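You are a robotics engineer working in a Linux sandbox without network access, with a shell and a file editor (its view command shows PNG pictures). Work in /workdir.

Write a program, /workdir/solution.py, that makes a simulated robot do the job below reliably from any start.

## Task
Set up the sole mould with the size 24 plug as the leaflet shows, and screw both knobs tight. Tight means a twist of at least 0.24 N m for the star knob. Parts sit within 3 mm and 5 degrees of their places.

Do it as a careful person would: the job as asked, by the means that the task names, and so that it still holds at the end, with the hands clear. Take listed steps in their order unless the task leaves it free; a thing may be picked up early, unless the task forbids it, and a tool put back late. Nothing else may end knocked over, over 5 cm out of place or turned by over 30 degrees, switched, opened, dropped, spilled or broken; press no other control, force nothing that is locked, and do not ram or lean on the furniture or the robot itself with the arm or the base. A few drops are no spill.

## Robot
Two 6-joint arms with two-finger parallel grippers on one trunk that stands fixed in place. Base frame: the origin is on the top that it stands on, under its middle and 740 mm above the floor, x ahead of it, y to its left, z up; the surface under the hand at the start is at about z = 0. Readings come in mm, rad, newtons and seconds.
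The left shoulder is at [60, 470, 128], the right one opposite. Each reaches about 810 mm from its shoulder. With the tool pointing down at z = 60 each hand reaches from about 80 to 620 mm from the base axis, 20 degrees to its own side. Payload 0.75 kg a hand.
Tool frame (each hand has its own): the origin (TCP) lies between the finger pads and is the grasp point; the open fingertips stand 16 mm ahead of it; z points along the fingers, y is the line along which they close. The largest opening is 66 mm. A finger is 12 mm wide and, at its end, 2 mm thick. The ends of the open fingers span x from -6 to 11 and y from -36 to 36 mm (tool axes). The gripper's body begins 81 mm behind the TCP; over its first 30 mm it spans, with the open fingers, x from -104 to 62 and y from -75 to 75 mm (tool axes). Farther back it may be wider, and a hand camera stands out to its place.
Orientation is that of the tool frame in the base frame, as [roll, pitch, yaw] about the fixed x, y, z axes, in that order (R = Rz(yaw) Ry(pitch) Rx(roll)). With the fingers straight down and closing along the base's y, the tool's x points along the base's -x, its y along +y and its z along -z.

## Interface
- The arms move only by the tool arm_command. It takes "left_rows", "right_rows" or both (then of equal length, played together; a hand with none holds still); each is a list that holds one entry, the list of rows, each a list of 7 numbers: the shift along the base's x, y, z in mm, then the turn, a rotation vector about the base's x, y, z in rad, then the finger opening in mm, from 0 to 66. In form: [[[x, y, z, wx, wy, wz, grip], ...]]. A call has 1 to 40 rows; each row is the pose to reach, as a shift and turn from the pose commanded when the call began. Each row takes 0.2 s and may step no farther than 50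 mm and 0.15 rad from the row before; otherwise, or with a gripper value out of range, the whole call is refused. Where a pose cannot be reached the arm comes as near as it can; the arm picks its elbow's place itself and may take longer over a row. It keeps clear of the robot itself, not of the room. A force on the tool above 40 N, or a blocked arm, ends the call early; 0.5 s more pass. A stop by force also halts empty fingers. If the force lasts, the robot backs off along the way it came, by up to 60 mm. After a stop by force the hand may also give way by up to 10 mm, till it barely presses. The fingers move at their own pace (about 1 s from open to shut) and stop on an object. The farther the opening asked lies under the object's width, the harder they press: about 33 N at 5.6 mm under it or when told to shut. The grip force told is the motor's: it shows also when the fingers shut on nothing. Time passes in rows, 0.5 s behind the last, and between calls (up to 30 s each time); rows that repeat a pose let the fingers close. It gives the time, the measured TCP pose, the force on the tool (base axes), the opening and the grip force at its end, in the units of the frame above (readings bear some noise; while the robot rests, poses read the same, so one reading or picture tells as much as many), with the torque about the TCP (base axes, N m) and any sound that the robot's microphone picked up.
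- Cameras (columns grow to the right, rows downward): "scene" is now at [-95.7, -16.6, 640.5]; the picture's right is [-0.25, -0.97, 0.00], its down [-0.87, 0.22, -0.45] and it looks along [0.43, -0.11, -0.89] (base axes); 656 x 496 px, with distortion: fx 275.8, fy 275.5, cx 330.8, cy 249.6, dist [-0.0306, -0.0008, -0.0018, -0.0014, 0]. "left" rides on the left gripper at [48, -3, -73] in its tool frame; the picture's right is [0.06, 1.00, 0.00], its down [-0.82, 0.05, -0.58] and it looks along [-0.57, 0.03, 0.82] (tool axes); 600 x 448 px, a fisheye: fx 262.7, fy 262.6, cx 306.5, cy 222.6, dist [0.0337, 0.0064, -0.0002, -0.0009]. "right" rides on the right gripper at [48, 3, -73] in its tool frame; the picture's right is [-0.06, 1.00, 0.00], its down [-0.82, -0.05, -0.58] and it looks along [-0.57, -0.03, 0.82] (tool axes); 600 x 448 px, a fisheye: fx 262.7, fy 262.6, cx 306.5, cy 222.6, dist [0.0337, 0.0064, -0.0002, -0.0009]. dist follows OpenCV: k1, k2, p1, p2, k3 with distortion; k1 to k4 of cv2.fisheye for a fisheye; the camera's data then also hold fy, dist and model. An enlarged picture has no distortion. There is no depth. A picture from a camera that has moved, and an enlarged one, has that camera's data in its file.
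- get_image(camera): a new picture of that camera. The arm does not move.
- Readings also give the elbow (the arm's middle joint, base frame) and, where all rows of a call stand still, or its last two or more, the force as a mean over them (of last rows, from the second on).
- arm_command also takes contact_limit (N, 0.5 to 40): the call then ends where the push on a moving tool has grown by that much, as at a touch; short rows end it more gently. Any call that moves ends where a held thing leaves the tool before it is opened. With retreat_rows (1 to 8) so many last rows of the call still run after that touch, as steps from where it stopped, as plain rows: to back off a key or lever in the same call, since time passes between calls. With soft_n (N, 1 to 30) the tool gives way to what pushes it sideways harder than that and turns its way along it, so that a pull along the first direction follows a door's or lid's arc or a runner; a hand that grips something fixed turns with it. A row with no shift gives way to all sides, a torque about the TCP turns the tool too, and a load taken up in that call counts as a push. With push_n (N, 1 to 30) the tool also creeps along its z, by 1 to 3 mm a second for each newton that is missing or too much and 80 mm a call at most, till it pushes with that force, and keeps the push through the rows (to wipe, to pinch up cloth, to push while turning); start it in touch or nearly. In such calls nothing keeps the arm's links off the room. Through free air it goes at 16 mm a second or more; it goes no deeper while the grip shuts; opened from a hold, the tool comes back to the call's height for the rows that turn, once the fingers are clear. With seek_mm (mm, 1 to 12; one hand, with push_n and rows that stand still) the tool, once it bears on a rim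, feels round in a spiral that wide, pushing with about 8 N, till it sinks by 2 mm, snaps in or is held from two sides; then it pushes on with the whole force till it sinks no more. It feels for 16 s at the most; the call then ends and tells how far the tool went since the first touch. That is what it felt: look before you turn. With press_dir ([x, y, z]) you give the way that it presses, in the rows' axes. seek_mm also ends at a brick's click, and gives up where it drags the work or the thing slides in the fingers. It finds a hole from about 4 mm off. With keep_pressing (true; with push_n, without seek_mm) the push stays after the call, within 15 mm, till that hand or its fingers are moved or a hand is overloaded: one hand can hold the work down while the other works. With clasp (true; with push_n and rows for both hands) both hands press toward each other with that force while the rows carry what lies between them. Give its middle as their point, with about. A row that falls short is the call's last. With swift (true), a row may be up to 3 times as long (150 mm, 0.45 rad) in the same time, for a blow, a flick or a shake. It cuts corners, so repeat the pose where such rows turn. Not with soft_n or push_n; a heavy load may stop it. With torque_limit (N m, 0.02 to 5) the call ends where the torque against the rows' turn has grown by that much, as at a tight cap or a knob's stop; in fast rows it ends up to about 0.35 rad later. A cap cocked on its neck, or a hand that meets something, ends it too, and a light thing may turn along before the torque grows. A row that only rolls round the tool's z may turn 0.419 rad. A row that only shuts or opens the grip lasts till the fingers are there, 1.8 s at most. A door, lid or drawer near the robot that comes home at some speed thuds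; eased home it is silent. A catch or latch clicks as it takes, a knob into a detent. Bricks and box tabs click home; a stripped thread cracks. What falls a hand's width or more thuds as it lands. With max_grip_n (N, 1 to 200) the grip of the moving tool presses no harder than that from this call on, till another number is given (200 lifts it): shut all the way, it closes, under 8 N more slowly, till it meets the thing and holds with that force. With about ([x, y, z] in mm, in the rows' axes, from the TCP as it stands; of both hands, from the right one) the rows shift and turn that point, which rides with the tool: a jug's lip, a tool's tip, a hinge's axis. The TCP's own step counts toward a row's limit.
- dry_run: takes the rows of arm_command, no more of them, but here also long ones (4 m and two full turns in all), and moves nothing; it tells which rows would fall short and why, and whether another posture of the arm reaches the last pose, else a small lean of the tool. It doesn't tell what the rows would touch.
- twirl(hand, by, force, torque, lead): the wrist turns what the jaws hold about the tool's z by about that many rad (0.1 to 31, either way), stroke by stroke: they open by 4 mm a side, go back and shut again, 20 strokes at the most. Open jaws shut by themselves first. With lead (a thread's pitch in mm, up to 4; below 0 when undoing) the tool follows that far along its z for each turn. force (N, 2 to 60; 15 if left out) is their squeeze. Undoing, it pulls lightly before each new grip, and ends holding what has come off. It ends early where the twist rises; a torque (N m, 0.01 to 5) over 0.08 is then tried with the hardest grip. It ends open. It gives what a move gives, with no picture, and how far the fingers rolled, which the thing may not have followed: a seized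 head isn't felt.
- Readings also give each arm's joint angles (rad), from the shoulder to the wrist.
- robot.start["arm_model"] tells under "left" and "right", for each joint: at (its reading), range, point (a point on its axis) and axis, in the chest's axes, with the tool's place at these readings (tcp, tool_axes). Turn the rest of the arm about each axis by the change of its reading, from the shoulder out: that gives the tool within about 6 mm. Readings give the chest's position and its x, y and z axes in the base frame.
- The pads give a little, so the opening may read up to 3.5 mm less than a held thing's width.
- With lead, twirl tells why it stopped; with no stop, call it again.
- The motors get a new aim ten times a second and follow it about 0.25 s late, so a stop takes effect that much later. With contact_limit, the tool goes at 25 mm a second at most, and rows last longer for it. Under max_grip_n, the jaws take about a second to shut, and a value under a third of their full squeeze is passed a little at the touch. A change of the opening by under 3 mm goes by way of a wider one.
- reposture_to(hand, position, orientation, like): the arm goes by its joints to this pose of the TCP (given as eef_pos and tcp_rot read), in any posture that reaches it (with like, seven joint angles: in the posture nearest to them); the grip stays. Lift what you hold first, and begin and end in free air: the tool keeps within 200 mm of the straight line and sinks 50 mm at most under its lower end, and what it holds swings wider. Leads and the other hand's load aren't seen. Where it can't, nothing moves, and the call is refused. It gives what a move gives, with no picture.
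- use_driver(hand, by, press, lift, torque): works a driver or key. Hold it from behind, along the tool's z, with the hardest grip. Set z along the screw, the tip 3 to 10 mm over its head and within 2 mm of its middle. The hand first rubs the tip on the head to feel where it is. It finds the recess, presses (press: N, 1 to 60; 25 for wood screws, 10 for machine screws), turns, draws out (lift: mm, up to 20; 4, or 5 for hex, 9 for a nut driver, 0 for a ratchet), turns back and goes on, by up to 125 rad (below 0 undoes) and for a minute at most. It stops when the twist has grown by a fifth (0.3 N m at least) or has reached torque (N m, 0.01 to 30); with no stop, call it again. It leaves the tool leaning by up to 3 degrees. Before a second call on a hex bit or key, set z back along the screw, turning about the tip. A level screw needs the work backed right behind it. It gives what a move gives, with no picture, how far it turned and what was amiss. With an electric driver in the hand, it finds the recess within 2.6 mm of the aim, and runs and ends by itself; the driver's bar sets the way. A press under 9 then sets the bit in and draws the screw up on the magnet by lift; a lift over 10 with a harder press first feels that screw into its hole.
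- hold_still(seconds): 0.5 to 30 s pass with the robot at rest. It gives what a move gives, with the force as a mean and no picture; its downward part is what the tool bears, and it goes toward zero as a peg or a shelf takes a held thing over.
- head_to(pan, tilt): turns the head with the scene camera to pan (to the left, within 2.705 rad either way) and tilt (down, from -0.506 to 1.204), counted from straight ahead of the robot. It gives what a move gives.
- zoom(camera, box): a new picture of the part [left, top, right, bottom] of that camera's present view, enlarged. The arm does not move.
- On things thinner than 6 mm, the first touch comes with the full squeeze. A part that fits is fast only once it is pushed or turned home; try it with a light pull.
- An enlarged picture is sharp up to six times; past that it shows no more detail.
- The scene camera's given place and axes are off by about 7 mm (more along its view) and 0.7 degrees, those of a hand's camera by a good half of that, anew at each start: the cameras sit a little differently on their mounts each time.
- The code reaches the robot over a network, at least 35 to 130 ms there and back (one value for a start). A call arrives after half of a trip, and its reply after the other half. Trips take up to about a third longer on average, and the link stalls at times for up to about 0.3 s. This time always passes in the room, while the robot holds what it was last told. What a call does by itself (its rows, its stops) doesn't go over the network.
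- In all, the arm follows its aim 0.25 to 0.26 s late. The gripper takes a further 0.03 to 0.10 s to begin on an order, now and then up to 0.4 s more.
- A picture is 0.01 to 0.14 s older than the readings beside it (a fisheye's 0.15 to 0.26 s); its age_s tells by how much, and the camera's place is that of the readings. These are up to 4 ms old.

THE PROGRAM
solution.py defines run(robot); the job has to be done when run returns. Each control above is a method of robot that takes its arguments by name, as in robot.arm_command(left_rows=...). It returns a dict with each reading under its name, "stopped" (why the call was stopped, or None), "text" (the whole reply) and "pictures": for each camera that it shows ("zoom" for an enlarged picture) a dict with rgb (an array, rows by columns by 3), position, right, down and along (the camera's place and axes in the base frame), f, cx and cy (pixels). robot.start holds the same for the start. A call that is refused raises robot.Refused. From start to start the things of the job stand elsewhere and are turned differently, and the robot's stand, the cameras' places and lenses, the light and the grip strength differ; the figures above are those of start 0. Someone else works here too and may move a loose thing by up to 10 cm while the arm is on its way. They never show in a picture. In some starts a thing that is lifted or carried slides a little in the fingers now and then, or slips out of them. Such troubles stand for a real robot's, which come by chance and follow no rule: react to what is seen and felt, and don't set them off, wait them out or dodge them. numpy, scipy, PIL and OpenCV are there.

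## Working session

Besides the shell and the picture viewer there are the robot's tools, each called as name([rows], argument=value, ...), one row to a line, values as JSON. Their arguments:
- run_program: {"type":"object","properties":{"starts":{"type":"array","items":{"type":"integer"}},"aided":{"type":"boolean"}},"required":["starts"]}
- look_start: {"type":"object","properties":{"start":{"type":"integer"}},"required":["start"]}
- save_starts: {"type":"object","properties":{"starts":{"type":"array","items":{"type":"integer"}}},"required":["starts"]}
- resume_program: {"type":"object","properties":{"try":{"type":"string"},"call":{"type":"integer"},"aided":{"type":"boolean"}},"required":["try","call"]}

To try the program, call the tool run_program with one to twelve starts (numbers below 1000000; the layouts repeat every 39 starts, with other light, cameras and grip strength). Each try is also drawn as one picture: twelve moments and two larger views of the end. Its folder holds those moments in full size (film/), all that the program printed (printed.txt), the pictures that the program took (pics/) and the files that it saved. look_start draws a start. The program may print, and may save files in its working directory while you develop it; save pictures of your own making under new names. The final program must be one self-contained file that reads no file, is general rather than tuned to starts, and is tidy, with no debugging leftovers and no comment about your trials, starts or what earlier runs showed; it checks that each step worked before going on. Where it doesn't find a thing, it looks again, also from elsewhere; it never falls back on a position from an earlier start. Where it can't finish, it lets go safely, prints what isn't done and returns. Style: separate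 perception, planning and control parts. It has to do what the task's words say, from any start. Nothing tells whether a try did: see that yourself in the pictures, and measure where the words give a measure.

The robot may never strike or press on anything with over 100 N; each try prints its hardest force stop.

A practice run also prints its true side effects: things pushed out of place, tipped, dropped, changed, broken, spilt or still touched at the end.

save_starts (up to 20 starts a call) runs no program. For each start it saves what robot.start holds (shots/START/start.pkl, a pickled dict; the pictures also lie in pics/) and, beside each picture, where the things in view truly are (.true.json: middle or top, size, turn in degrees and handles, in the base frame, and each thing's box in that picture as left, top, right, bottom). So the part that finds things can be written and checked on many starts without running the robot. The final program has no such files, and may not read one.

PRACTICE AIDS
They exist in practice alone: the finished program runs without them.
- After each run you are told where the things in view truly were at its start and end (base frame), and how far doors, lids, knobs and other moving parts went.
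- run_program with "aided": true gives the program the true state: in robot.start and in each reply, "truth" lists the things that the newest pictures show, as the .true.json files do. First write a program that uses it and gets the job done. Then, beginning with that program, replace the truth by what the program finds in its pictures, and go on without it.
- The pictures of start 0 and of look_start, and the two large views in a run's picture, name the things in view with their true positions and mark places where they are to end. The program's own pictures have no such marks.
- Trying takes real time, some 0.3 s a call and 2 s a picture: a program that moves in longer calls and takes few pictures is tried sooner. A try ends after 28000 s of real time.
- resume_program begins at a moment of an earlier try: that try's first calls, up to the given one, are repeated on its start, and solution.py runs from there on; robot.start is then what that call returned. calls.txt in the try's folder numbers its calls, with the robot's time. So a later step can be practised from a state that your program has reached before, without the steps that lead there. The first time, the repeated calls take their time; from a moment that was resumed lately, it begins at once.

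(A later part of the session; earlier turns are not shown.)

View /workdir/runs/065_start85/film.png

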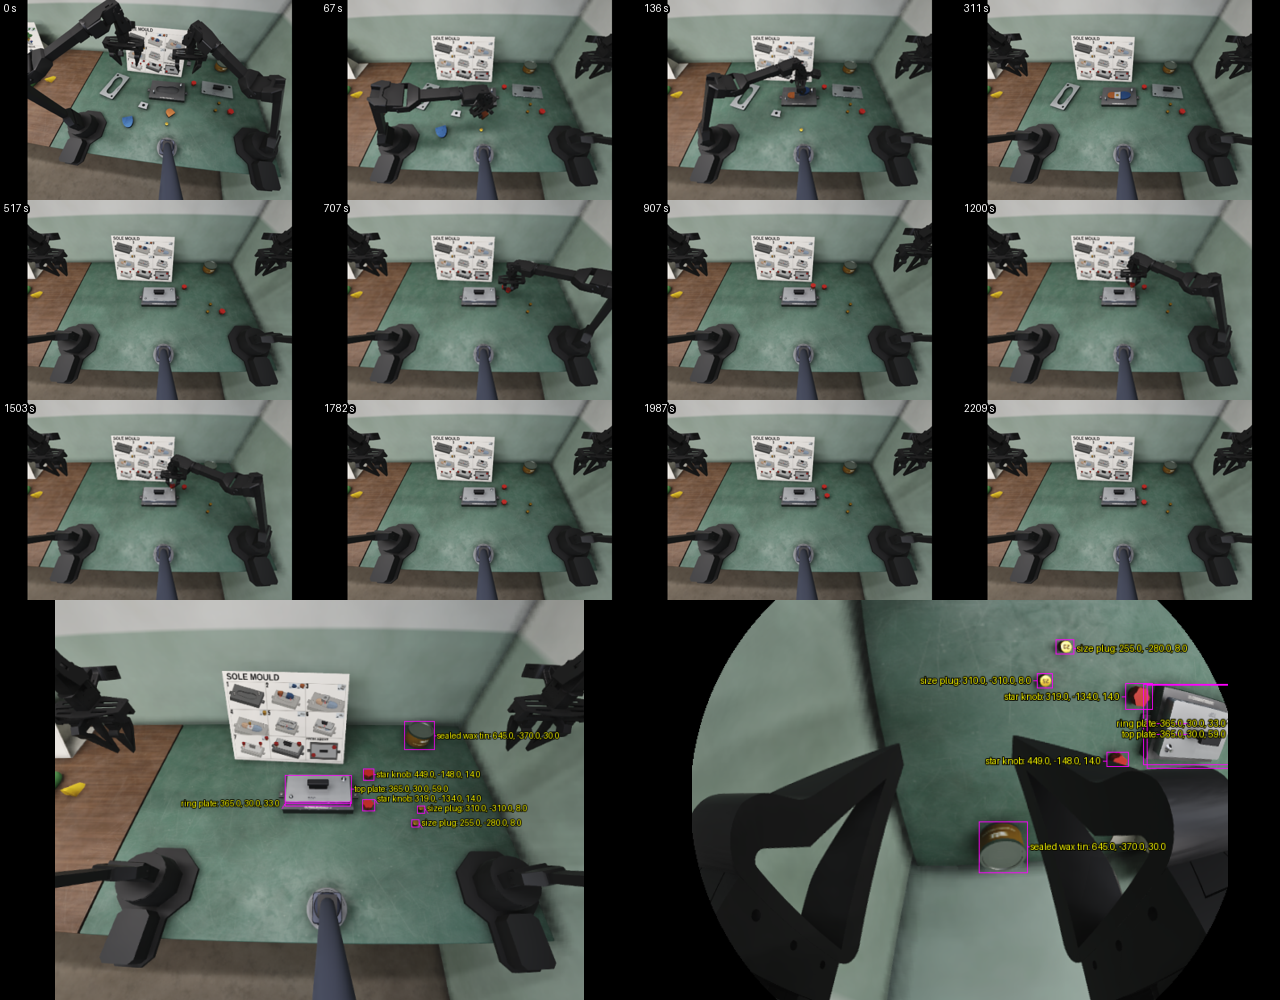

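```bash
cd /workdir; ls dev; cat dev/off.py dev/t15.py dev/ck.py dev/crop.py; cat src/30_camera.py
```

```text
a8.py
build.sh
cam.py
ck.py
col.py
crop.py
d1.py
dig.py
e2.py
e3.py
e4.py
ed.py
exp.py
exp_ring.py
final.py
fing.py
fing2.py
geo0.py
geo1.py
geo2.py
geo3.py
hand1.py
hand2.py
hand3.py
kin.py
lg.sh
lib.py
mk.sh
mont.py
off.py
p1.py
p2.py
pic.py
plot.py
recheck.py
rs.py
rs.sh
rsm.py
s1.py
s2.py
s3.py
shape.py
src_before_job
t1.py
t10.py
t11.py
t12.py
t13.py
t14.py
t15.py
t16.py
t17.py
t1a.py
t2.py
t3.py
t3a.py
t3b.py
t4.py
t4a.py
t4b.py
t5.py
t6.py
t7.py
t8.py
t9.py
wall.py
wall2.py
x1.py
x2.py
x3.py
x4.py
from lib import *
exec(open('/workdir/src/90_main.py').read());exec(open('/workdir/dev/ck.py').read());log=print=_print
cv2.setNumThreads(1)
class R:
    Refused=KeyError
    def dry_run(s,**k): return {'text':'every row'}
def offline(path): return load('/workdir/runs/'+path+'.pkl',R())
from off import *
from pic import picmap
import time
def picat(run,k):
    c,f=picmap(run);n=[x[0] for x in c if x[3] in('get_image','zoom')];f=f[len(f)-len(n):];return f[n.index(str(k))]
globals()['DEBUG']=True
ims=[];G=[]
def log(*a):
    if 'grey' in a[0]: G.append(float(a[0].split()[1]))
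    else: print(*a)
for run,ck,k,kind in (('061_start66',5,508,'top'),('061_start66',5,547,'top'),('054_start47',4,361,'ring'),('054_start47',4,401,'ring'),('054_start51',4,348,'ring'),('054_start53',4,327,'ring'),('054_start53',4,346,'ring'),('039_start13',4,286,'ring'),('048_start23',5,475,'top'),('048_start26',5,511,'top')):
    try: j=offline(run+'/ck%d'%ck)
    except Exception as e: print(run,e);continue
    s=j.scene
    s.things=s.besides(*s.all(kind))
    c,f=picmap(run);k0=max(int(x[0]) for x in c if x[3]=='get_image' and int(x[0])<k)
    wide=pic(picat(run,k0));mask_rim(wide)
    pics=[pic(picat(run,q)) for q in range(k0+1,k+1)]
    class S(View):
        def enlarge(q,p,r):
            def cost(P):
                l=carry(inverse(q.pose),p);return norm(P.pixels(l)-P.size/2)/P.size[1]+abs(np.log(r*P.focal[0]/l[2]/(P.size[1]/2)))
            q.last=min(pics,key=cost);used.append(q.last);return q.last
    used=[];G.clear()
    sight=S([wide],wide.reported@s.mount);t=time.time()
    print(run);s.search_aloft(sight,kind);print('time %.1f'%(time.time()-t),'sites',len(used),np.array(G))
    if s.all(kind):
        ims.append(draw(View([sight.enlarge(s.all(kind)[0].place,160)],sight.pose),s.all(kind)));print('tilt',tilt_of(s.all(kind)[0].pose))
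cv2.imwrite('/tmp/a.png',mont([cv2.resize(i,(492,372)) for i in ims],4,0.8))

import pickle,os,time,signal
np.set_printoptions(precision=2,suppress=True,linewidth=200)
class Counting:
    def __init__(s,r,n=0): s.r=r;s.n=n;s.start=r.start;s.Refused=r.Refused
    def __getattr__(s,k):
        f=getattr(s.r,k)
        def g(**a):
            s.n+=1
            signal.setitimer(signal.ITIMER_VIRTUAL,150)
            if s.n>4000: os._exit(3)
            r=f(**a)
            if k=='get_image' and 'truth' in r: s.truth=r['truth']
            return r
        return g
def CHECKPOINT(j,name=None):
    robot=j.robot;name=name or 'ck%d'%j.done
    class P(pickle.Pickler):
        def persistent_id(s,o):
            if o is robot: return 'robot'
            if isinstance(o,type) and globals().get(o.__name__) is o: return ('c',o.__name__)
            if isinstance(o,Prism):
                for k,v in SHAPES.items():
                    for i,p in enumerate(v):
                        if p is o: return ('p',k,i)
    log('CHECKPOINT',name,robot.n,max(h.reply['time_s'] for h in j.hands),'real %.0f'%(time.time()-T0))
    with open(name+'.pkl','wb') as f: P(f).dump((j,robot.n))
def load(path,robot):
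    class U(pickle.Unpickler):
        def find_class(s,m,n): return robot.Refused if n=='Refused' else super().find_class(m,n)
        def persistent_load(s,i): return robot if i=='robot' else globals()[i[1]] if i[0]=='c' else SHAPES[i[1]][i[2]]
    j,robot.n=U(open(path,'rb')).load();return j
T0=time.time()
_print=print
def log(*a,**k):
    with open('log.txt','a') as f: _print('%4d'%(ROBOT[0].n if ROBOT else 0),*a,**k,file=f)
def print(*a,**k):
    log(*a,**k)
    if str(a[0])!='Done:': _print('%4d'%(ROBOT[0].n if ROBOT else 0),' '.join(map(str,a))[:110])
ROBOT=[]
_run=run
def run(robot):
    robot=Counting(robot);ROBOT.append(robot);_run(robot)
def resume(robot,path):
    robot=Counting(robot);ROBOT.append(robot);return load('/workdir/runs/'+path+'.pkl',robot)
_load=load
def load(path,robot):
    j=_load(path,robot)
    for t in j.scene.things:
        for k,v in (('aloft',False),('rest',0.0),('tight',False)): t.__dict__.setdefault(k,v)
    for h in j.hands: h.__dict__.setdefault('rested',False)
    j.__dict__.setdefault('setbacks',0);j.__dict__.setdefault('troubles',(Setback,robot.Refused,ValueError,IndexError,cv2.error));j.scene.__dict__.setdefault('first_sight',j.scene.sight)
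    return j

_look=Job.look
def _l(j,hand,read=False):
    _look(j,hand,read)
    tr=getattr(j.robot,'truth',None) if 'truth' in j.robot.__dict__ else None
    if tr and hand.held:
        p=hand.pose@hand.held.pose;m=carry(p,(0,0,{'top':21,'knob':13.5}.get(hand.held.kind,SHAPES[hand.held.kind][0].top/2)))
        c=[t for t in tr if 'centre' in t and norm(np.array(t['centre'])-m)<25]
        if c:
            t=min(c,key=lambda t:norm(np.array(t['centre'])-m));log('    TRUE',t['name'][:5],np.array(t['centre']),'mine-true',(m-t['centre']).round(1),'yaw',t.get('yaw'),round(np.degrees(yaw_of(p)),1))
Job.look=_l

def TRACE():
    import sys,traceback
    if not isinstance(sys.exc_info()[1],Setback): print('EXC',repr(sys.exc_info()[1]));log(traceback.format_exc())
import sys,cv2;sys.path.insert(0,'/workdir/dev')
from pic import picmap
from mont import mont
# out cols scale x0 y0 x1 y1 run:call ...
out,cols,sc=sys.argv[1],int(sys.argv[2]),float(sys.argv[3]);x0,y0,x1,y1=map(int,sys.argv[4:8]);ims=[]
for a in sys.argv[8:]:
    r,k=a.split(':');c,f=picmap(r);n=[x[0] for x in c if x[3] in('get_image','zoom')];f=f[len(f)-len(n):] if len(f)>=len(n) else ['']*(len(n)-len(f))+f
    i=cv2.resize(cv2.imread(f[n.index(k)])[y0:y1,x0:x1],None,fx=sc,fy=sc,interpolation=cv2.INTER_CUBIC if sc>1 else cv2.INTER_AREA);cv2.putText(i,a,(3,14),0,0.45,(0,255,255),1);ims.append(i)
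cv2.imwrite(out,mont(ims,cols))
# ======================================================================================================
# Perception
# ======================================================================================================

class Picture:
    """One picture with its lens. Points are given in the camera's frame."""

    def __init__(self, data, scale=1.0):
        self.rgb = cv2.resize(np.ascontiguousarray(data["rgb"][..., :3]), None, None, scale, scale, cv2.INTER_AREA)
        self.size = np.array(self.rgb.shape[1::-1])
        self.focal = np.array([data["f"], data.get("fy", data["f"])]) * scale
        self.centre = (np.array([data["cx"], data["cy"]]) + 0.5) * scale - 0.5
        self.model, self.dist = data.get("model"), data.get("dist")
        axes = Rotation.from_matrix(np.array([data["right"], data["down"], data["along"]], float).T)
        self.reported = frame(axes.as_matrix(), data["position"])
        self.smooth = cv2.GaussianBlur(self.rgb.astype(np.float32), (0, 0), 0.7)
        self.usable = np.zeros(self.rgb.shape[:2], np.uint8)
        self.usable[3:-3, 3:-3] = 1

    def pixels(self, points):
        x, y, z = np.moveaxis(np.asarray(points, float), -1, 0)
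        k = self.dist
        if self.model == "fisheye":
            radius = np.hypot(x, y) + 1e-9
            angle = np.minimum(np.arctan2(radius, z), 1.7)
            scale = angle * np.polyval([k[3], k[2], k[1], k[0], 1], angle ** 2) / radius
            u, v = x * scale, y * scale
        else:
            u, v = x / np.maximum(z, 1e-3), y / np.maximum(z, 1e-3)
            if k is not None:
                r2 = np.minimum(u * u + v * v, 4.0)
                scale = np.polyval([k[4], k[1], k[0], 1], r2)
                u, v = (u * scale + 2 * k[2] * u * v + k[3] * (r2 + 2 * u * u),
                        v * scale + 2 * k[3] * u * v + k[2] * (r2 + 2 * v * v))
        return np.stack([u, v], -1) * self.focal + self.centre

    def gradient(self, points):
        """The pixels' derivative by the points, n x 2 x 3."""
        here = self.pixels(points)
        return np.stack([(self.pixels(points + step) - here) * 100 for step in np.eye(3) / 100], -1)

    def shows(self, pixels):
        cell = np.clip(np.rint(pixels), 0, self.size - 1).astype(int)
        return self.usable[cell[..., 1], cell[..., 0]] > 0

    def leave_out(self, cover):
        self.usable[cv2.dilate(cover, np.ones((7, 7), np.uint8)) > 0] = 0

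    def colours(self, pixels):
        pixels = np.asarray(pixels, np.float32)
        return cv2.remap(self.smooth, pixels[..., 0], pixels[..., 1], cv2.INTER_LINEAR,
                         borderMode=cv2.BORDER_REPLICATE)

    def contrast(self, pixels, normals, offsets):
        """The strength of an edge at each offset along each normal, against the brightness there."""
        line = pixels[:, None] + normals[:, None] * offsets[None, :, None]
        across, along = normals[:, None] * 0.7, np.c_[-normals[:, 1], normals[:, 0]][:, None]
        ahead = sum(self.colours(line + across + k * along) for k in (-1, 0, 1)) / 3
        behind = sum(self.colours(line - across + k * along) for k in (-1, 0, 1)) / 3
        step = norm(ahead - behind)
        return step, step / (40 + (ahead + behind).mean(-1) / 2)


class Belief:
    """A pose and its covariance, in the terms of nudged(). A search leaves the former pose in expected."""

    def __init__(self, pose, spread):
        self.pose = pose
        self.cov = np.diag(np.square(spread)) if np.ndim(spread) == 1 else spread
        self.expected = None

    @property
    def place(self):
        return self.pose[:3, 3]


class Thing(Belief):
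    def __init__(self, kind, pose, spread=np.zeros(6)):
        super().__init__(pose, spread)
        self.kind, self.shape = kind, SHAPES[kind]
        self.seated = self.tight = self.aloft = False
        self.rest, self.size = 0.0, None

    @property
    def middle(self):
        return carry(self.pose, middle_of(self.kind))

    def put_to_rest(self):
        """Notes which way an insert lies, and lays it exactly on the table if it seems to rest there."""
        tilt, axes = tilt_of(self.pose), self.pose[:3, :3]
        self.rest = round(tilt / (np.pi / 2)) * np.pi / 2
        axes = turn((self.rest - tilt) * unit(np.cross(UP, axes[:, 2]))) @ axes
        pose = shifted(grounded(self.kind, axes), self.middle * (1, 1, 0))
        self.aloft = abs(self.rest - tilt) > 0.09 or norm(carry(pose, middle_of(self.kind)) - self.middle) > 3
        if not self.aloft:
            self.pose = pose

    def free_spin(self, spread):
        """Allows for a turn about its own axis."""
        self.cov[3:, 3:] += spread ** 2 * np.outer(self.pose[:3, 2], self.pose[:3, 2])

    def unspin(self, reference):
        """Moves the turn about its own axis, by which it differs from a pose, from its pose into its shape."""
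        spin = flat(0, 0, yaw_of(inverse(reference) @ self.pose))
        self.pose = self.pose @ inverse(spin)
        self.shape = [Prism(prism.loops[0][0] @ spin[:2, :2].T, prism.bottom, prism.top, edges=prism.loops[0][2])
                      for prism in self.shape]


class View(Belief):
    """The pictures that one camera took from one pose."""

    def __init__(self, pictures, pose, spread=np.zeros(6)):
        super().__init__(pose, spread)
        self.pictures = pictures


def own_edges(shape, eye, spacing):
    """Rows of point, direction and weight along those edges of a shape that it does not hide itself."""
    rows = np.concatenate([prism.edge_points(eye, spacing) for prism in shape])
    for prism in shape:
        own = abs(prism.depth_at(rows[:, :3])) < 0.5
        rows = rows[~np.where(own, prism.hides(rows[:, :3], eye, -0.6), prism.hides(rows[:, :3], eye, 0.7))]
    return rows


class Trace:
    """The edge points of one thing that one picture should show."""

    def __init__(self, view, picture, thing, others):
        self.view, self.picture, self.thing = view, picture, thing
        eye = carry(inverse(thing.pose), view.place)
        spacing = max(4 * norm(eye) / picture.focal[0], 3.0 if thing.kind in LARGE else 1.2)
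        rows = own_edges(thing.shape, eye, spacing)
        rows = rows[picture.shows(picture.pixels(carry(inverse(view.pose) @ thing.pose, rows[:, :3])))]
        for other in others:
            if other is not thing and len(rows) and may_cover(other, thing, view.place):
                back = inverse(other.pose)
                for prism in other.shape:
                    rows = rows[~prism.hides(carry(back @ thing.pose, rows[:, :3]), carry(back, view.place), 0.7)]
        self.points, self.directions, self.weights = rows[:, :3], rows[:, 3:6], rows[:, 6]

    def project(self):
        """Sets the points' pixels, their edges' normals and the pixels' derivatives by the two poses."""
        world = carry(self.thing.pose, self.points)
        axes = self.view.pose[:3, :3]
        local = (world - self.view.place) @ axes
        self.pixels = self.picture.pixels(local)
        slope = self.picture.gradient(local) @ axes.T
        along = unit(np.einsum("nij,nj->ni", slope, self.directions @ self.thing.pose[:3, :3].T))
        self.normals = np.c_[along[:, 1], -along[:, 0]]
        self.by_thing = np.concatenate([slope, np.cross((world - self.thing.place)[:, None], slope)], -1)
        self.by_view = -np.concatenate([slope, np.cross((world - self.view.place)[:, None], slope)], -1)

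    def match(self, reach):
        """Finds for each point the most likely edge within reach pixels; returns its offset and weight."""
        offsets = np.arange(-np.ceil(reach) - 1, np.ceil(reach) + 1.1, 0.5)
        step, strength = self.picture.contrast(self.pixels, self.normals, offsets)
        peak = np.zeros(step.shape, bool)
        peak[:, 1:-1] = (step[:, 1:-1] >= step[:, :-2]) & (step[:, 1:-1] > step[:, 2:])
        merit = peak * np.sqrt(np.minimum(strength, 0.5)) * np.exp(-0.7 * (offsets / reach) ** 2)
        rows, best = np.arange(len(step)), np.clip(merit.argmax(1), 1, len(offsets) - 2)
        before, at, after = step[rows, best - 1], step[rows, best], step[rows, best + 1]
        offset = offsets[best] + np.clip(0.25 * (before - after) / np.minimum(before - 2 * at + after, -1e-6), -1, 1)
        return offset, peak[rows, best] * np.clip((strength[rows, best] - 0.03) / 0.1, 0, 1)


def may_cover(other, thing, eye):
    sight = unit(thing.place - eye)
    return norm(np.cross(other.place - eye, sight)) < RADIUS[other.kind] + RADIUS[thing.kind] + 40


def may_show(view, picture, thing):
    middle = carry(inverse(view.pose), thing.place)
    radius = RADIUS[thing.kind] + 20
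    if thing.kind == "leaflet" or middle[2] < -radius or (picture.model == "fisheye" and norm(middle) > 420 + radius):
        return False
    pixel = picture.pixels(middle)
    return middle[2] < 2 * radius or np.all(
        abs(pixel - picture.size / 2) < picture.size / 2 + 2 * radius * picture.focal / middle[2])


def silhouette(picture, camera, pose, prism):
    """The pixels that a prism covers."""
    cover = np.zeros_like(picture.usable)
    slices = []
    for height in np.linspace(prism.bottom, prism.top, 8):
        loops = [np.c_[loop[::2], np.full(len(loop[::2]), height)] for loop, _, _ in prism.loops]
        loops = [picture.pixels(carry(inverse(camera) @ pose, loop)) for loop in loops]
        slices.append([np.rint(np.clip(loop, -9000, 9000)).astype(np.int32) for loop in loops])
        cv2.fillPoly(cover, slices[-1], 1)
    if prism.radius < 20:
        cv2.fillConvexPoly(cover, cv2.convexHull(np.concatenate([loops[0] for loops in slices])), 1)
    return cover


def traces_of(views, things, others):
    traces = [Trace(view, picture, thing, others) for view in views for picture in view.pictures
              for thing in things if may_show(view, picture, thing)]
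    traces = [trace for trace in traces if len(trace.points) >= 6]
    for trace in traces:
        trace.project()
    return traces


def fit(views, things, others=(), reaches=(6, 4, 3, 2, 1.5, 1.5)):
    """Moves the views and things, as far as their covariances allow, till the edges meet the pictures."""
    free = [item for item in list(views) + list(things) if item.cov.any()]
    slot = {id(item): slice(6 * k, 6 * k + 6) for k, item in enumerate(free)}
    priors = [(item.pose if item.expected is None else item.expected,
               np.linalg.inv(item.cov + np.diag([1e-6] * 3 + [1e-10] * 3))) for item in free]
    for round_, reach in enumerate(reaches):
        if round_ % 3 == 0:
            traces = traces_of(views, things, list(things) + list(others))
        matrix, vector = np.zeros((6 * len(free),) * 2), np.zeros(6 * len(free))
        for item, (pose, information) in zip(free, priors):
            at = slot[id(item)]
            matrix[at, at] = information
            vector[at] = information @ difference(pose, item.pose)
        for trace in traces:
            trace.project()
            offset, weight = trace.match(reach)
            # Neighbouring points share their errors, so a long trace counts for less per point.
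            weight = weight * trace.weights / (1 + (offset / (0.4 * reach)) ** 2) / (0.3 + len(offset) / 200)
            parts = [(slot[id(item)], np.einsum("ni,nij->nj", trace.normals, slope))
                     for item, slope in ((trace.view, trace.by_view), (trace.thing, trace.by_thing))
                     if id(item) in slot]
            for at, rows in parts:
                vector[at] += rows.T @ (weight * offset)
                for other, columns in parts:
                    matrix[at, other] += rows.T @ (weight[:, None] * columns)
        cov = np.linalg.inv(matrix)
        for item in free:
            item.pose = nudged(item.pose, (cov @ vector)[slot[id(item)]])
    for item in free:
        item.cov, item.expected = cov[slot[id(item)], slot[id(item)]], None


def support(views, things, others=()):
    """The share of the things' visible edge points that lie on an edge, and how many are visible."""
    hits = total = count = 0
    for trace in traces_of(views, things, list(things) + list(others)):
        offset, weight = trace.match(2.0)
        hits += np.sum(trace.weights * weight * np.exp(-(offset / 1.5) ** 2))
        total += trace.weights.sum()
        count += len(offset)
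    return hits / max(total, 1), count


def sweep(traces, slopes, steps, reach=60):
    """Scores each row of steps by how well the traces meet edges when moved along their slopes."""
    offsets = np.arange(-reach, reach + 1.0)
    score = np.zeros(len(steps))
    total = 0
    for trace, slope in zip(traces, slopes):
        stride = max(1, len(trace.points) // 150)
        pixels, normals, weights = trace.pixels[::stride], trace.normals[::stride], trace.weights[::stride]
        strength = np.clip((trace.picture.contrast(pixels, normals, offsets)[1] - 0.03) / 0.15, 0, 1)
        strength = cv2.GaussianBlur(strength, (5, 1), 1.0)
        across = np.einsum("ni,nij->nj", normals, slope[::stride]) @ steps.T
        cell = np.clip(np.rint(across).astype(int) + reach, 0, 2 * reach)
        score += weights @ np.take_along_axis(strength, cell, 1)
        total += weights.sum()
    return score / max(total, 1)


def grid(*axes):
    return np.stack(np.meshgrid(*axes, indexing="ij"), -1).reshape(-1, len(axes))
```

```bash
cd /workdir; cat src/20_shapes.py | sed -n 1,195p; cat src/38_calibration.py
```

```text
# ---- Shapes. A part's frame lies under its middle, with x from heel to toe. ----

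def respaced(points, step=0.5):
    loop = np.r_[points, points[:1]]
    run = np.r_[0, np.cumsum(norm(np.diff(loop, axis=0)))]
    at = np.linspace(0, run[-1], int(run[-1] / step), endpoint=False)
    return np.c_[np.interp(at, run, loop[:, 0]), np.interp(at, run, loop[:, 1])]


def outward(outline):
    along = unit(np.roll(outline, -1, 0) - np.roll(outline, 1, 0))
    return np.c_[along[:, 1], -along[:, 0]]


def circle(radius, middle=(0, 0), ripple=0.0):
    angle = np.linspace(0, 2 * np.pi, 240, endpoint=False)
    return respaced((radius + ripple * np.cos(6 * angle))[:, None] * np.c_[np.cos(angle), np.sin(angle)] + middle)


def rectangle(length, width, radius=0.0, middle=(0, 0)):
    points = []
    for k, corner in enumerate([(1, 1), (-1, 1), (-1, -1), (1, -1)]):
        angle = np.linspace(k, k + 1, 8) * np.pi / 2
        centre = np.multiply(corner, (length / 2 - radius, width / 2 - radius))
        points.extend(centre + (radius + 1e-3) * np.c_[np.cos(angle), np.sin(angle)])
    return respaced(np.array(points) + middle)


SOLE_POINTS = [
    (78.0, 3.0), (76.7, 10.4), (70.6, 19.1), (60.0, 26.0), (49.9, 29.6), (39.9, 31.1), (30.0, 31.4), (20.0, 30.5),
    (10.0, 28.5), (0.1, 26.3), (-10.0, 25.0), (-20.0, 24.7), (-35.0, 24.9), (-50.0, 24.7), (-60.0, 23.2),
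    (-70.2, 18.3), (-76.3, 9.6), (-77.9, -1.0), (-76.0, -10.5), (-69.8, -18.7), (-59.9, -23.6), (-50.0, -25.3),
    (-35.0, -26.0), (-20.0, -27.2), (-5.0, -29.2), (10.0, -31.3), (20.0, -32.2), (30.0, -32.0), (40.0, -30.5),
    (50.0, -27.8), (60.2, -23.3), (70.2, -15.6), (76.5, -5.0)]


def sole(inset=0.0, first=-99.0, last=99.0):
    """The cavity's outline, drawn in by inset and cut off at two places along its length."""
    loop = np.array(SOLE_POINTS + SOLE_POINTS[:1], float)
    run = np.r_[0, np.cumsum(norm(np.diff(loop, axis=0)))]
    outline = CubicSpline(run, loop, bc_type="periodic")(np.linspace(0, run[-1], 1600, endpoint=False))
    outline -= inset * outward(outline)
    return respaced(outline[(outline[:, 0] >= first) & (outline[:, 0] <= last)])


class Prism:
    """An upright prism with holes. edges names the edges that show: t(op), b(ottom) and s(ides)."""

    def __init__(self, outline, bottom, top, holes=(), edges="tbs", hole_edges="tb"):
        self.bottom, self.top, self.radius = bottom, top, norm(outline).max()
        self.loops = [(outline, outward(outline), edges)] + [(hole, -outward(hole), hole_edges) for hole in holes]
        self.corner = outline.min(0) - 12
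        size = np.ceil((outline.max(0) + 12 - self.corner) * 4).astype(int)
        inside = np.zeros(size[::-1], np.uint8)
        for k, (loop, _, _) in enumerate(self.loops):
            cv2.fillPoly(inside, [np.rint((loop - self.corner) * 64).astype(np.int32)], int(k == 0), shift=4)
        self.depth = (cv2.distanceTransform(inside, cv2.DIST_L2, 5)
                      - cv2.distanceTransform(1 - inside, cv2.DIST_L2, 5)) / 4

    def depth_at(self, points):
        """How far the points lie inside the outline, seen from above; below zero outside it."""
        cell = np.rint((points[..., :2] - self.corner) * 4).astype(int)
        return self.depth[np.clip(cell[..., 1], 0, len(self.depth) - 1),
                          np.clip(cell[..., 0], 0, self.depth.shape[1] - 1)]

    def hides(self, points, eye, margin):
        """Which points the prism, grown by margin, covers for the eye."""
        ray = unit(eye - points)
        crossings = (np.array([[self.bottom], [self.top]]) - points[:, 2]) / np.where(ray[:, 2], ray[:, 2], 1e-6)
        first = np.maximum(crossings.min(0), 1.0)
        last = np.min([crossings.max(0), norm(eye - points),
                       (norm(points[:, :2]) + self.radius) / (norm(ray[:, :2]) + 1e-6)], 0)
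        passing = points[:, None] + np.linspace(first, last, 7).T[..., None] * ray[:, None]
        return (first < last) & (self.depth_at(passing).max(1) > -margin)

    def edge_points(self, eye, spacing):
        """Rows of point, direction and weight along the edges that are turned to the eye."""
        rows = []
        for loop, normal, edges in self.loops:
            facing = np.sum(normal * unit(eye[:2] - loop), 1)
            wall = np.sum(normal * (eye[:2] - loop), 1) / np.hypot(norm(eye[:2] - loop), eye[2] - self.bottom)
            smooth = np.sum(np.roll(normal, 2, 0) * np.roll(normal, -2, 0), 1) > 0.7
            chosen = smooth & (np.arange(len(loop)) % int(np.clip(spacing * 2, 1, len(loop) // 12)) == 0)
            along = np.c_[-normal[:, 1], normal[:, 0], np.zeros(len(loop))]
            low = chosen & ((wall > 0.1) | (eye[2] < self.bottom))
            for letter, height, keep, weight in (("t", self.top, chosen, 1.0), ("b", self.bottom, low, 0.5)):
                if letter in edges:
                    count = keep.sum()
                    rows.append(np.c_[loop[keep], np.full(count, height), along[keep], np.full(count, weight)])
            if "s" in edges:
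                heights = np.arange(self.bottom + 1.5, self.top - 1, min(spacing, 3.0))
                for k in np.flatnonzero(facing * np.roll(facing, -1) < 0):
                    rows.append(np.c_[np.tile(loop[k], (len(heights), 1)), heights,
                                      np.tile([0, 0, 1, 0.7], (len(heights), 1))])
        return np.concatenate(rows) if rows else np.zeros((0, 7))


MOULD_TOP = 25.6
CAVITY_FLOOR = 17.8
INSERT_HEIGHT = 15.7
RING_THICKNESS = 13.9
TOP_BOSS = 2.6
TOP_THICKNESS = 10.1
PLATES_TOP = MOULD_TOP + RING_THICKNESS + TOP_THICKNESS - TOP_BOSS
POST_TOP = 43.0
STUD_TOP = 59.8
POSTS = ((-86.0, -37.0), (86.0, 37.0))
PLUG_IN_WAIST = (-1.0, 0.1)
PLATE_HOLES = [circle(6.75, POSTS[0]), circle(8.75, POSTS[1])]

# Where each part's frame lies in the mould's frame when the part is in its place.
SEATS = {
    "heel": flat(-54.0, -0.65, z=CAVITY_FLOOR),
    "toe": flat(44.1, -0.4, z=CAVITY_FLOOR),
    "waist": flat(-9.9, -1.3, z=CAVITY_FLOOR),
    "plug": flat(-10.9, -1.2, z=CAVITY_FLOOR),
    "ring": flat(0, 0, z=MOULD_TOP),
    "top": flat(0, 0, z=MOULD_TOP + RING_THICKNESS - TOP_BOSS),
}

SHAPES = {
    "mould": [Prism(rectangle(230, 144), CAVITY_FLOOR, MOULD_TOP, [sole(0.15)], edges="t"),
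              Prism(rectangle(230, 144), 0, CAVITY_FLOOR, edges="b"),
              Prism(circle(5.9, POSTS[0]), MOULD_TOP, 46, edges="bs"),
              Prism(circle(7.95, POSTS[1]), MOULD_TOP, 46, edges="bs"),
              Prism(circle(3.9, POSTS[0]), 50, STUD_TOP - 1, edges="s"),
              Prism(circle(3.9, POSTS[1]), 50, STUD_TOP - 1, edges="s"),
              Prism(circle(3.0, POSTS[0]), STUD_TOP - 1, STUD_TOP, edges="t"),
              Prism(circle(3.0, POSTS[1]), STUD_TOP - 1, STUD_TOP, edges="t"),
              Prism(rectangle(266, 16), 2, CAVITY_FLOOR, edges="")],
    "heel": [Prism(sole(0.87, last=-30.7) - (-54.0, -0.65), 0, INSERT_HEIGHT)],
    "toe": [Prism(sole(0.81, first=10.9) - (44.1, -0.4), 0, INSERT_HEIGHT)],
    "waist": [Prism(sole(1.11, -27.75, 13.35) - (-7.2, -1.2), 0, INSERT_HEIGHT, [circle(9.46, PLUG_IN_WAIST)])],
    "plug": [Prism(circle(8.8), 0, 15.4)],
    "ring": [Prism(rectangle(210, 110, 6.3), 0, RING_THICKNESS, [sole()] + PLATE_HOLES)],
    "top": [Prism(rectangle(210, 110, 6.3), 0, TOP_THICKNESS, PLATE_HOLES, hole_edges="t"),
            Prism(rectangle(60, 12.2, 1), TOP_THICKNESS, 35, edges="bs"),
            Prism(rectangle(68, 21, 2), 35, 42, edges="")],
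    "knob": [Prism(circle(16.76, ripple=1.31), 12.9, 26.5), Prism(circle(12.15), 0, 12.9, edges="bs")],
    "leaflet": [Prism(rectangle(24, 420), 0, 6, edges="")]
    + [Prism(rectangle(200 - 0.57 * z, 432, middle=(83 + 0.285 * z, 0)), z, z + 22, edges="")
       for z in range(0, 264, 22)],
    "tin": [Prism(circle(49), 0, 60)],
    "pole": [Prism(circle(55), 0, 40), Prism(circle(32), 40, 700)],
    "foot": [Prism(circle(95), 0, 9), Prism(circle(62), 9, 170)],
}
PERIOD = {"plug": 0.0, "tin": 0.0, "knob": np.pi / 3}
RADIUS = {kind: max(prism.radius for prism in shape) for kind, shape in SHAPES.items()}
LARGE = ("mould", "ring", "top")
INSERTS = ("heel", "toe", "waist")
SMALL = (*INSERTS, "plug", "knob")
# Turns an insert over about its length, which leaves its outline nearly the same.
FLIP = frame(np.diag([1.0, -1.0, -1.0]), INSERT_HEIGHT * UP)
# The slope of the tread's lines on the tops of heel and toe.
CHEVRON = 0.27
# The tilts at which a round part that has fallen may come to rest.
RESTS = {"plug": (0.0, np.pi / 2, np.pi), "knob": (0.0, 1.19, np.pi / 2, np.pi)}


def middle_of(kind):
    return SHAPES[kind][0].top / 2 * UP


def lowest_and_highest(kind, pose, goal):
    """How far the lowest and the highest point of a part's underside are above where they are to be."""
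    outline = SHAPES[kind][0].loops[0][0][::8]
    heights = carry(pose, np.c_[outline, np.zeros(len(outline))])[:, 2] - goal[2, 3]
    return heights.min(), heights.max()


def grounded(kind, axes):
    """The pose with these axes in which a part touches the table, its middle over the origin."""
    lowest = min((prism.loops[0][0] @ axes[2, :2]).min() + height * axes[2, 2]
                 for prism in SHAPES[kind] for height in (prism.bottom, prism.top))
    return frame(axes, (*-(axes @ middle_of(kind))[:2], -lowest))


def resting(kind, tilt):
    """The pose of a part that lies at the origin with its top tilted toward x."""
    return grounded(kind, about_y(tilt) @ about_z(np.pi / 6 if tilt else 0))


DIGITS = {
    2: [(-4.1, 1.8), (-3.5, 2.6), (-2.4, 2.85), (-1.2, 2.5), (-0.8, 1.4), (-1.35, 0.2), (-3.5, -1.7), (-4.1, -2.7),
        (-0.5, -2.7)],
    3: [(1.0, 1.85), (1.6, 2.65), (2.7, 2.9), (3.9, 2.5), (4.3, 1.55), (3.7, 0.5), (2.3, 0.05), (3.85, -0.35),
        (4.45, -1.45), (3.9, -2.5), (2.6, -2.85), (1.4, -2.5), (0.9, -1.65)],
    4: [(3.7, -3.0), (3.7, 2.85), (0.65, -1.3), (4.8, -1.3)],
    5: [(4.55, 2.8), (1.5, 2.8), (1.2, 0.3), (2.85, 0.8), (4.1, 0.3), (4.55, -1.0), (4.0, -2.4), (2.65, -2.85),
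        (1.45, -2.5), (1.0, -1.8)],
}
PLUG_SIZES = (23, 24, 25)
WANTED_SIZE = 24


# ---- Where the hands truly are ----

class Calibration:
    """Learns from the hand camera's sightings how the true tool pose differs from the one that is read.

    The unknowns: an offset for each joint, the sag of shoulder, elbow and wrist, the place and turn of
    the arm's foot, the lengths of the links, and a small shift and turn of the tool.
    """

    SPREAD = np.array([0.02, 0.015, 0.02, 0.06, 0.06, 0.05] + [0.015, 0.015, 0.01] + [10, 10, 1.5, 0.003, 0.003, 0.015]
                      + [1.5, 1.5, 1.5, 1.5] + [0.7, 0.3, 0.7, 0.005, 0.005, 0.005])
    PLAY = np.array([0.0015, 0.001, 0.0015, 0.003, 0.003, 0.004])

    def __init__(self, arm):
        self.arm = arm
        self.values = np.zeros(len(self.SPREAD))
        self.cov = np.diag(self.SPREAD ** 2)
        self.seen_at, self.remainder = np.zeros(6), np.zeros(6)

    def model(self, joints):
        """The true tool pose, its derivative by the unknowns and that by the joints."""
        pose, points, axes = self.arm.chain(joints)
        masses = ((points[1] + points[2]) / 2, (points[2] + points[3]) / 2, points[3] + 100 * pose[:3, 2])
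        loads = [sum(axes[k] @ np.cross(mass - points[k], -UP) for mass in masses[first:]) / scale
                 for k, first, scale in ((1, 0, 1000), (2, 1, 450), (4, 2, 100))]
        sag = np.eye(6)[:, [1, 2, 4]] * loads
        pose, points, axes = self.arm.chain(joints + self.values[:6] + sag @ self.values[6:9])
        by_joints = np.r_[np.cross(axes, pose[:3, 3] - points).T, axes.T]
        foot = np.eye(6)
        foot[:3, 3:] = np.cross(np.eye(3), pose[:3, 3] - self.arm.shoulder).T
        links = np.zeros((6, 4))
        links[:3] = np.array([unit(points[2] - points[1]), axes[3], axes[1], pose[:3, 2]]).T
        rigid = np.c_[foot, links, np.kron(np.eye(2), pose[:3, :3])]
        return nudged(pose, rigid @ self.values[9:]), np.c_[by_joints, by_joints @ sag, rigid], by_joints

    def pose(self, joints):
        """The true tool pose; near the last sighting it holds what the model could not explain there."""
        return nudged(self.model(joints)[0], np.exp(-np.sum((joints - self.seen_at) ** 2) / 0.2) * self.remainder)

    def rough_joints(self, pose):
        return self.arm.joints(shifted(pose, -self.values[9:12])) - self.values[:6]

    def believe(self, joints):
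        pose, slope, by_joints = self.model(joints)
        return Belief(pose, slope @ self.cov @ slope.T + (by_joints * self.PLAY ** 2) @ by_joints.T)

    def learn(self, joints, seen):
        """Takes in what a picture made of believe(joints)."""
        before = self.believe(joints)
        gain = self.cov @ self.model(joints)[1].T @ np.linalg.inv(before.cov)
        self.values = self.values + gain @ difference(seen.pose, before.pose)
        self.cov = self.cov - gain @ (before.cov - seen.cov) @ gain.T + np.diag((0.015 * self.SPREAD) ** 2)
        self.seen_at, self.remainder = joints, difference(seen.pose, self.model(joints)[0])


def moved_by(belief, offset):
    """The belief about a frame that rides on the given one."""
    pose = belief.pose @ offset
    lever = np.eye(6)
    lever[:3, 3:] = np.cross(np.eye(3), pose[:3, 3] - belief.place).T
    return Belief(pose, lever @ belief.cov @ lever.T)
```

```bash
cd /workdir; grep -n "def draw" -A16 dev/lib.py; sed -n 1,75p src/70_hand.py | grep -n "def see" -A22; grep -n "def see" -A22 src/70_hand.py; grep -n "def sway" -A16 src/70_hand.py; python3 dev/crop.py /tmp/a.png 2 1.3 0 0 600 448 065_start85:468 065_start85:471 065_start85:490 065_start85:515; awk '$1>=466 && $1<=472' runs/065_start85/calls.txt | cut -c1-150
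```

```text
9:def draw(view,things,k=0,scale=1,others=()):
10-    p=view.pictures[k];im=cv2.resize(p.rgb[:,:,::-1],None,fx=scale,fy=scale,interpolation=cv2.INTER_CUBIC).copy()
11-    for t in traces_of([View([p],view.pose)],things,list(things)+list(others)):
12-        o,w=t.match(2)
13-        for uv,a,b in zip(t.pixels,o,w):
14-            cv2.circle(im,tuple(np.rint(((uv+.5)*scale-.5)*16).astype(int).tolist()),12,(0,255,0) if b>.3 and abs(a)<1.2 else (255,0,255),-1,cv2.LINE_AA,4)
15-    return im
16-KIND={'heel':'heel','toe':'toe','waist':'waist','size':'plug','star':'knob','ring':'ring','top':'top'}
17-def truths(th): return [(KIND[t['name'].split()[0]],flat(*t['centre'][:2],np.radians(t['yaw']))) for t in th if t['name'].split()[0] in KIND]
18-def mould_truth(th):
19-    pl=sorted([t['centre'] for t in th if t['name']=='size plug' and t['yaw']==-90]);return flat(pl[0][0]+110,pl[0][1]+310,-np.pi/2)
101:    def see(self, focus=None):
102-        """The hand's pictures are older than its readings, so they are taken at rest."""
103-        self.rest()
104-        return self.eye.take(self.joints, self.opening, focus)
105-
106-    def check(self, reply):
107-        self.parked, self.rested = None, False
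108-        if self.take(reply)["stopped"]:
109-            self.command = self.joints
110-            raise Setback(f"the {self.side} arm was stopped: {reply['stopped']}")
111-
112-    def send(self, rows, **limits):
113-        self.check(self.robot.arm_command(**{self.side + "_rows": [rows]}, **limits))
114-
115-    def drive(self, commands, pace):
116-        """Leads the command through a list of joint angles, by pace mm a row at most."""
117-        poses = [self.arm.pose(self.command)]
118-        for before, joints in zip([self.command] + commands, commands):
119-            probes = [self.arm.pose(before + (joints - before) * k / 8) for k in range(9)]
120-            steps = np.array([difference(b, a) for a, b in zip(probes, probes[1:])])
121-            count = int(np.ceil(8 * max(norm(steps[:, :3]).max() / pace, norm(steps[:, 3:]).max() / 0.14, 0.1)))
122-            poses += [self.arm.pose(before + (joints - before) * (k + 1) / count) for k in range(count)]
123-        origin, rows = poses[0], []
235:    def sway(self, pose, shifts):
236-        """Sinks to a pose while waist and wrist alone, which have little friction, shift the tool sideways."""
237-        _, end, way = self.descent(pose, 5.0)
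238-        start, nimble = self.joints, [0, 4]
239-        slope = self.calibration.model(end)[2][:2, nimble]
240-        commands, before = [], start
241-        for k, shift in enumerate(shifts):
242-            joints = start + (end - start) * min(1, 2 * (k + 1) / len(shifts))
243-            joints[nimble] += np.linalg.solve(slope, shift)
244-            way[nimble] = np.clip((joints - before)[nimble] / 0.001, -1, 1)
245-            commands.append(self.command_for(joints, way))
246-            before = joints
247-        self.drive(commands, 15.0)
248-
249-    def set_grip(self, opening):
250-        self.grip = opening
251-        self.send([[0.0] * 6 + [float(opening)]] * 2)
466 541.6 s arm_command
467 542.8 s hold_still
468 542.9 s get_image
469 545.2 s arm_command
470 546.3 s hold_still
471 546.4 s get_image
472 547.6 s reposture_to
```

View /tmp/a.png

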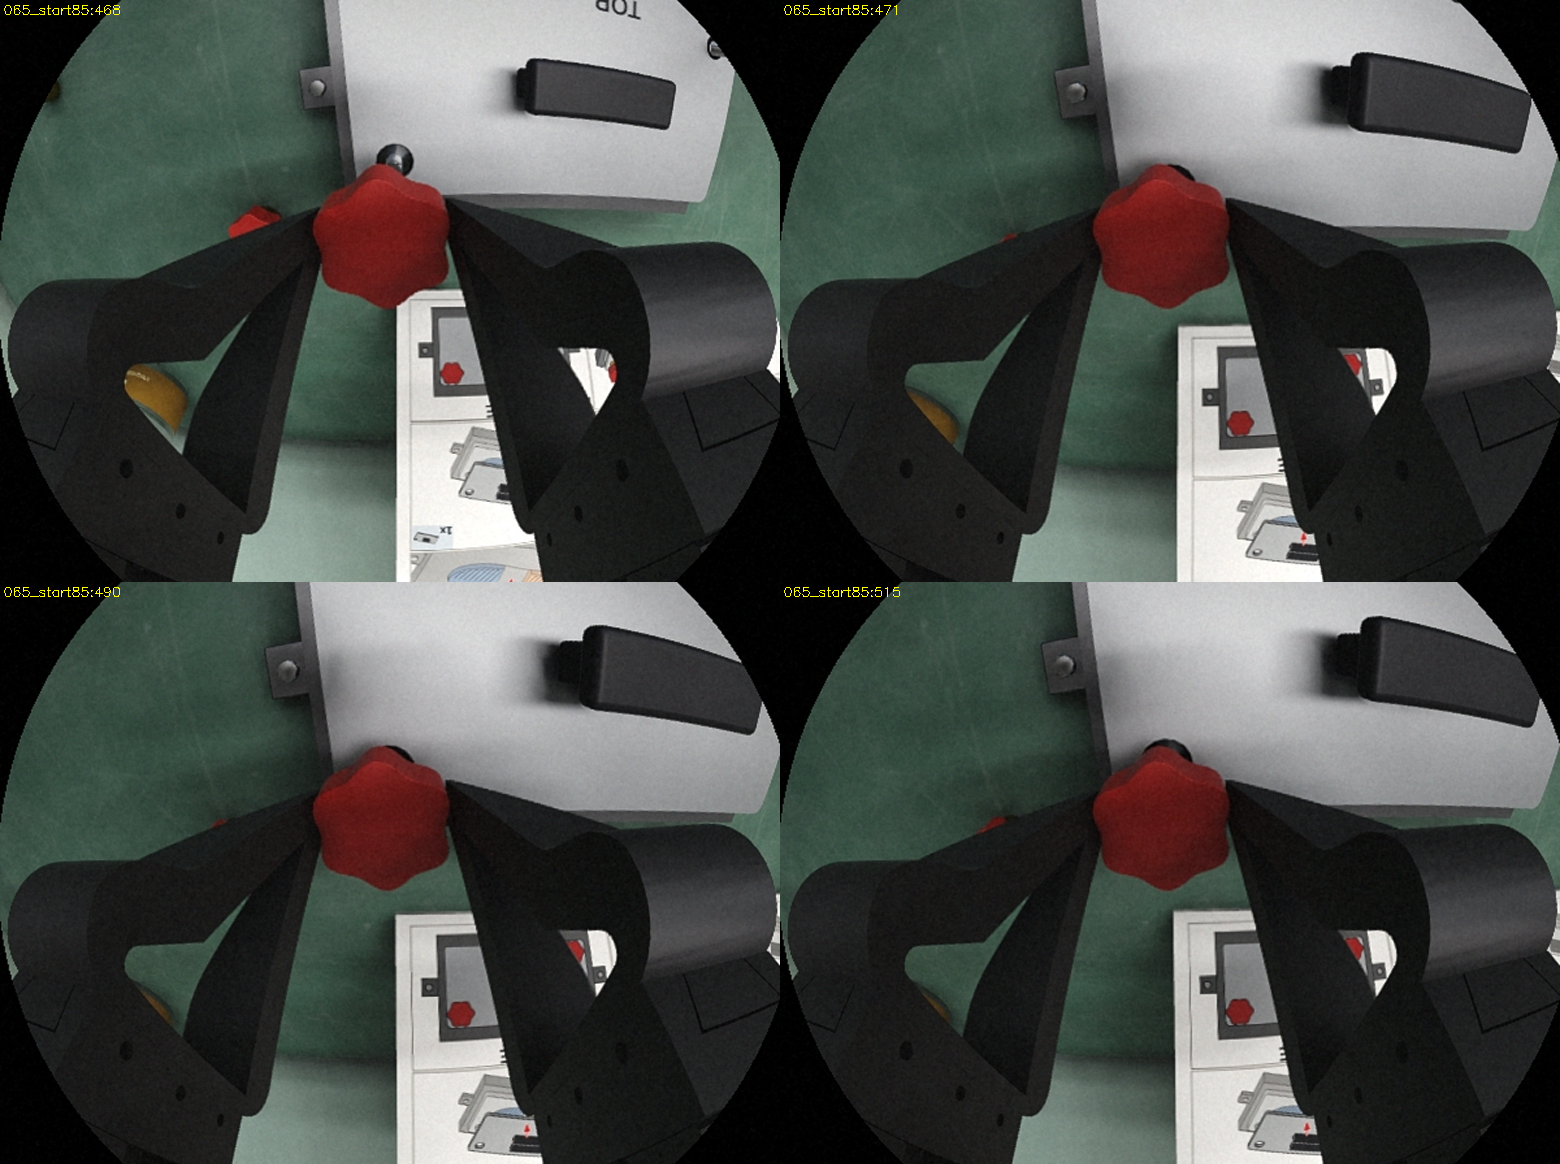

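```bash
cd /workdir; cat dev/rsm.py dev/rs.py dev/ed.py; sed -n 1,19p src/00_head.py; grep -n "CHECKPOINT" runs/065_start87/log.txt runs/065_start85/log.txt | cut -c1-100; grep -n "def match_attitudes" -A42 src/33_search.py
```

```text
def run(robot):
    t=robot.start['time_s']
    if t<1: return
    path,call,stop=min(MULTI,key=lambda m:abs(m[0]-t))[1:]
    j=resume(robot,path)
    j.robot.n=call;j.stale=True;j.setbacks=1
    for h in j.hands: h.take(robot.start);h.command=h.command_for(h.joints);h.parked=None;h.grip=min(66,max(h.opening,30))
    globals()['STEPS']=STEPS[:stop]
    j.recover();j.work();j.park()
def run(robot):
    if robot.start['time_s']<1: return
    j=resume(robot,RESUME)
    if CALL:
        j.robot.n=CALL;j.stale=True;j.setbacks=1
        for h in j.hands: h.take(robot.start);h.command=h.command_for(h.joints);h.parked=None;h.grip=min(66,max(h.opening,30))
    if STOP: globals()['STEPS']=STEPS[:STOP]
    j.work();j.park()
def between(f,a,b,new):
    f="/workdir/src/"+f;s=open(f).read();i=s.index(a);j=s.index(b,i) if b else len(s);open(f,"w").write(s[:i]+new+s[j:])
def sub(f,a,b,n=1):
    f='/workdir/src/'+f;s=open(f).read(); assert s.count(a)>=1,(f,a); open(f,'w').write(s.replace(a,b) if n==0 else s.replace(a,b,n))
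"""Sets up the sole mould: heel and toe, waist, size 24 plug, ring plate, top plate, two knobs.

The file has four parts: geometry (frames, the arms, the shapes of the parts), perception, planning and
control. Lengths are in mm, angles in rad. Poses are 4 x 4 matrices in the world frame, which is the base
frame as the scene camera sees it, levelled on the table top.
"""
import re
from itertools import product

import cv2
import numpy as np
from scipy.interpolate import CubicSpline
from scipy.spatial.transform import Rotation


class Setback(Exception):
    """A step did not work; it may work after a new look at the table."""


runs/065_start87/log.txt:52:  84 CHECKPOINT ck1 84 90.8 real 157
runs/065_start87/log.txt:85: 143 CHECKPOINT ck2 143 153.1 real 208
runs/065_start85/log.txt:56:  89 CHECKPOINT ck1 89 103.2 real 172
runs/065_start85/log.txt:89: 146 CHECKPOINT ck2 146 166.0 real 224
runs/065_start85/log.txt:126: 204 CHECKPOINT ck3 204 231.4 real 286
runs/065_start85/log.txt:169: 272 CHECKPOINT ck4 272 303.6 real 355
runs/065_start85/log.txt:220: 347 CHECKPOINT ck5 347 397.7 real 436
runs/065_start85/log.txt:273: 441 CHECKPOINT ck6 441 510.3 real 538
243:def match_attitudes(view, kind, middle, table, others):
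244-    """Tries all ways that an insert may lie near a point of an enlarged picture.
245-
246-    Returns the share of its edges that were met, and the thing lying that way.
247-    """
248-    picture, ray = view.pictures[0], unit(middle - view.place)
249-    tint = tints_of(view, picture, kind, table, others)[0]
250-
251-    def match(pose, spread):
252-        thing = Thing(kind, pose, spread * np.array([2, 2, 2, 0.1, 0.1, 0.1]))
253-        thing.cov[:3, :3] += (8 * spread) ** 2 * np.outer(ray, ray)
254-        align(thing, view, [thing])
255-        fit([view], [thing], reaches=(4, 3, 2, 2, 1.5, 1.5))
256-        share = support([view], [thing])[0]
257-        return share + paint_match(view, picture, thing, [tint]) / 2, share, thing
258-
259-    def best(results):
260-        return max(results, key=lambda result: result[0])
261-
262-    rough = []
263-    for pose in attitudes(view, kind, middle, tint):
264-        if len(rough) < 24 and all(norm(difference(pose, other) * (1, 1, 1, 30, 30, 30)) > 9 for other in rough):
265-            rough.append(pose)
266-    results = [match(pose, 1.0) for pose in rough]
267-    DEBUG and log("  attitudes", kind, [(round(float(a), 2), round(float(b), 2), round(float(tilt_of(t.pose)), 1)) for a, b, t in sorted(results, key=lambda r: -r[0])[:6]])
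268-    pose = best(results)[2].pose
269-    faces = [best(match(start, spread) for spread in (0.3, 0.6, 1.2)) for start in (pose, pose @ FLIP)]
270-    faces.sort(key=lambda face: -carry(inverse(face[2].pose), view.place)[2])
271-    DEBUG and log("  faces", [(round(float(a), 3), round(float(b), 3), round(float(tilt_of(t.pose)), 2)) for a, b, t in faces], "tread %.2f" % tread(view, faces[0][2]))
272-    return (best(faces) if kind == "waist" else faces[int(tread(view, faces[0][2]) < 1.6)])[1:]
273-
274-
275-def read_plug(view, picture, plug):
276-    """How well the plug's top matches each size's digits, and by how much these are turned on it."""
277-    steps = np.arange(-8.6, 8.61, 0.2)
278-    face = np.dstack([*np.meshgrid(steps, steps), np.full((len(steps),) * 2, plug.shape[0].top)])
279-    light = np.log(10 + picture.colours(picture.pixels(carry(inverse(view.pose) @ plug.pose, face)))[..., :2].mean(-1))
280-    ink = cv2.morphologyEx(light, cv2.MORPH_BLACKHAT, cv2.getStructuringElement(cv2.MORPH_ELLIPSE, (13, 13)))
281-    ink = np.minimum(ink, np.percentile(ink, 95)) * (norm(face[..., :2]) < 7.2)
282-
283-    def match(size, angle):
284-        stamp = np.zeros((71, 71), np.uint8)
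285-        strokes = [np.rint((np.array(DIGITS[digit]) @ about_z(angle)[:2, :2].T * 5 + 35) * 16).astype(np.int32)
```

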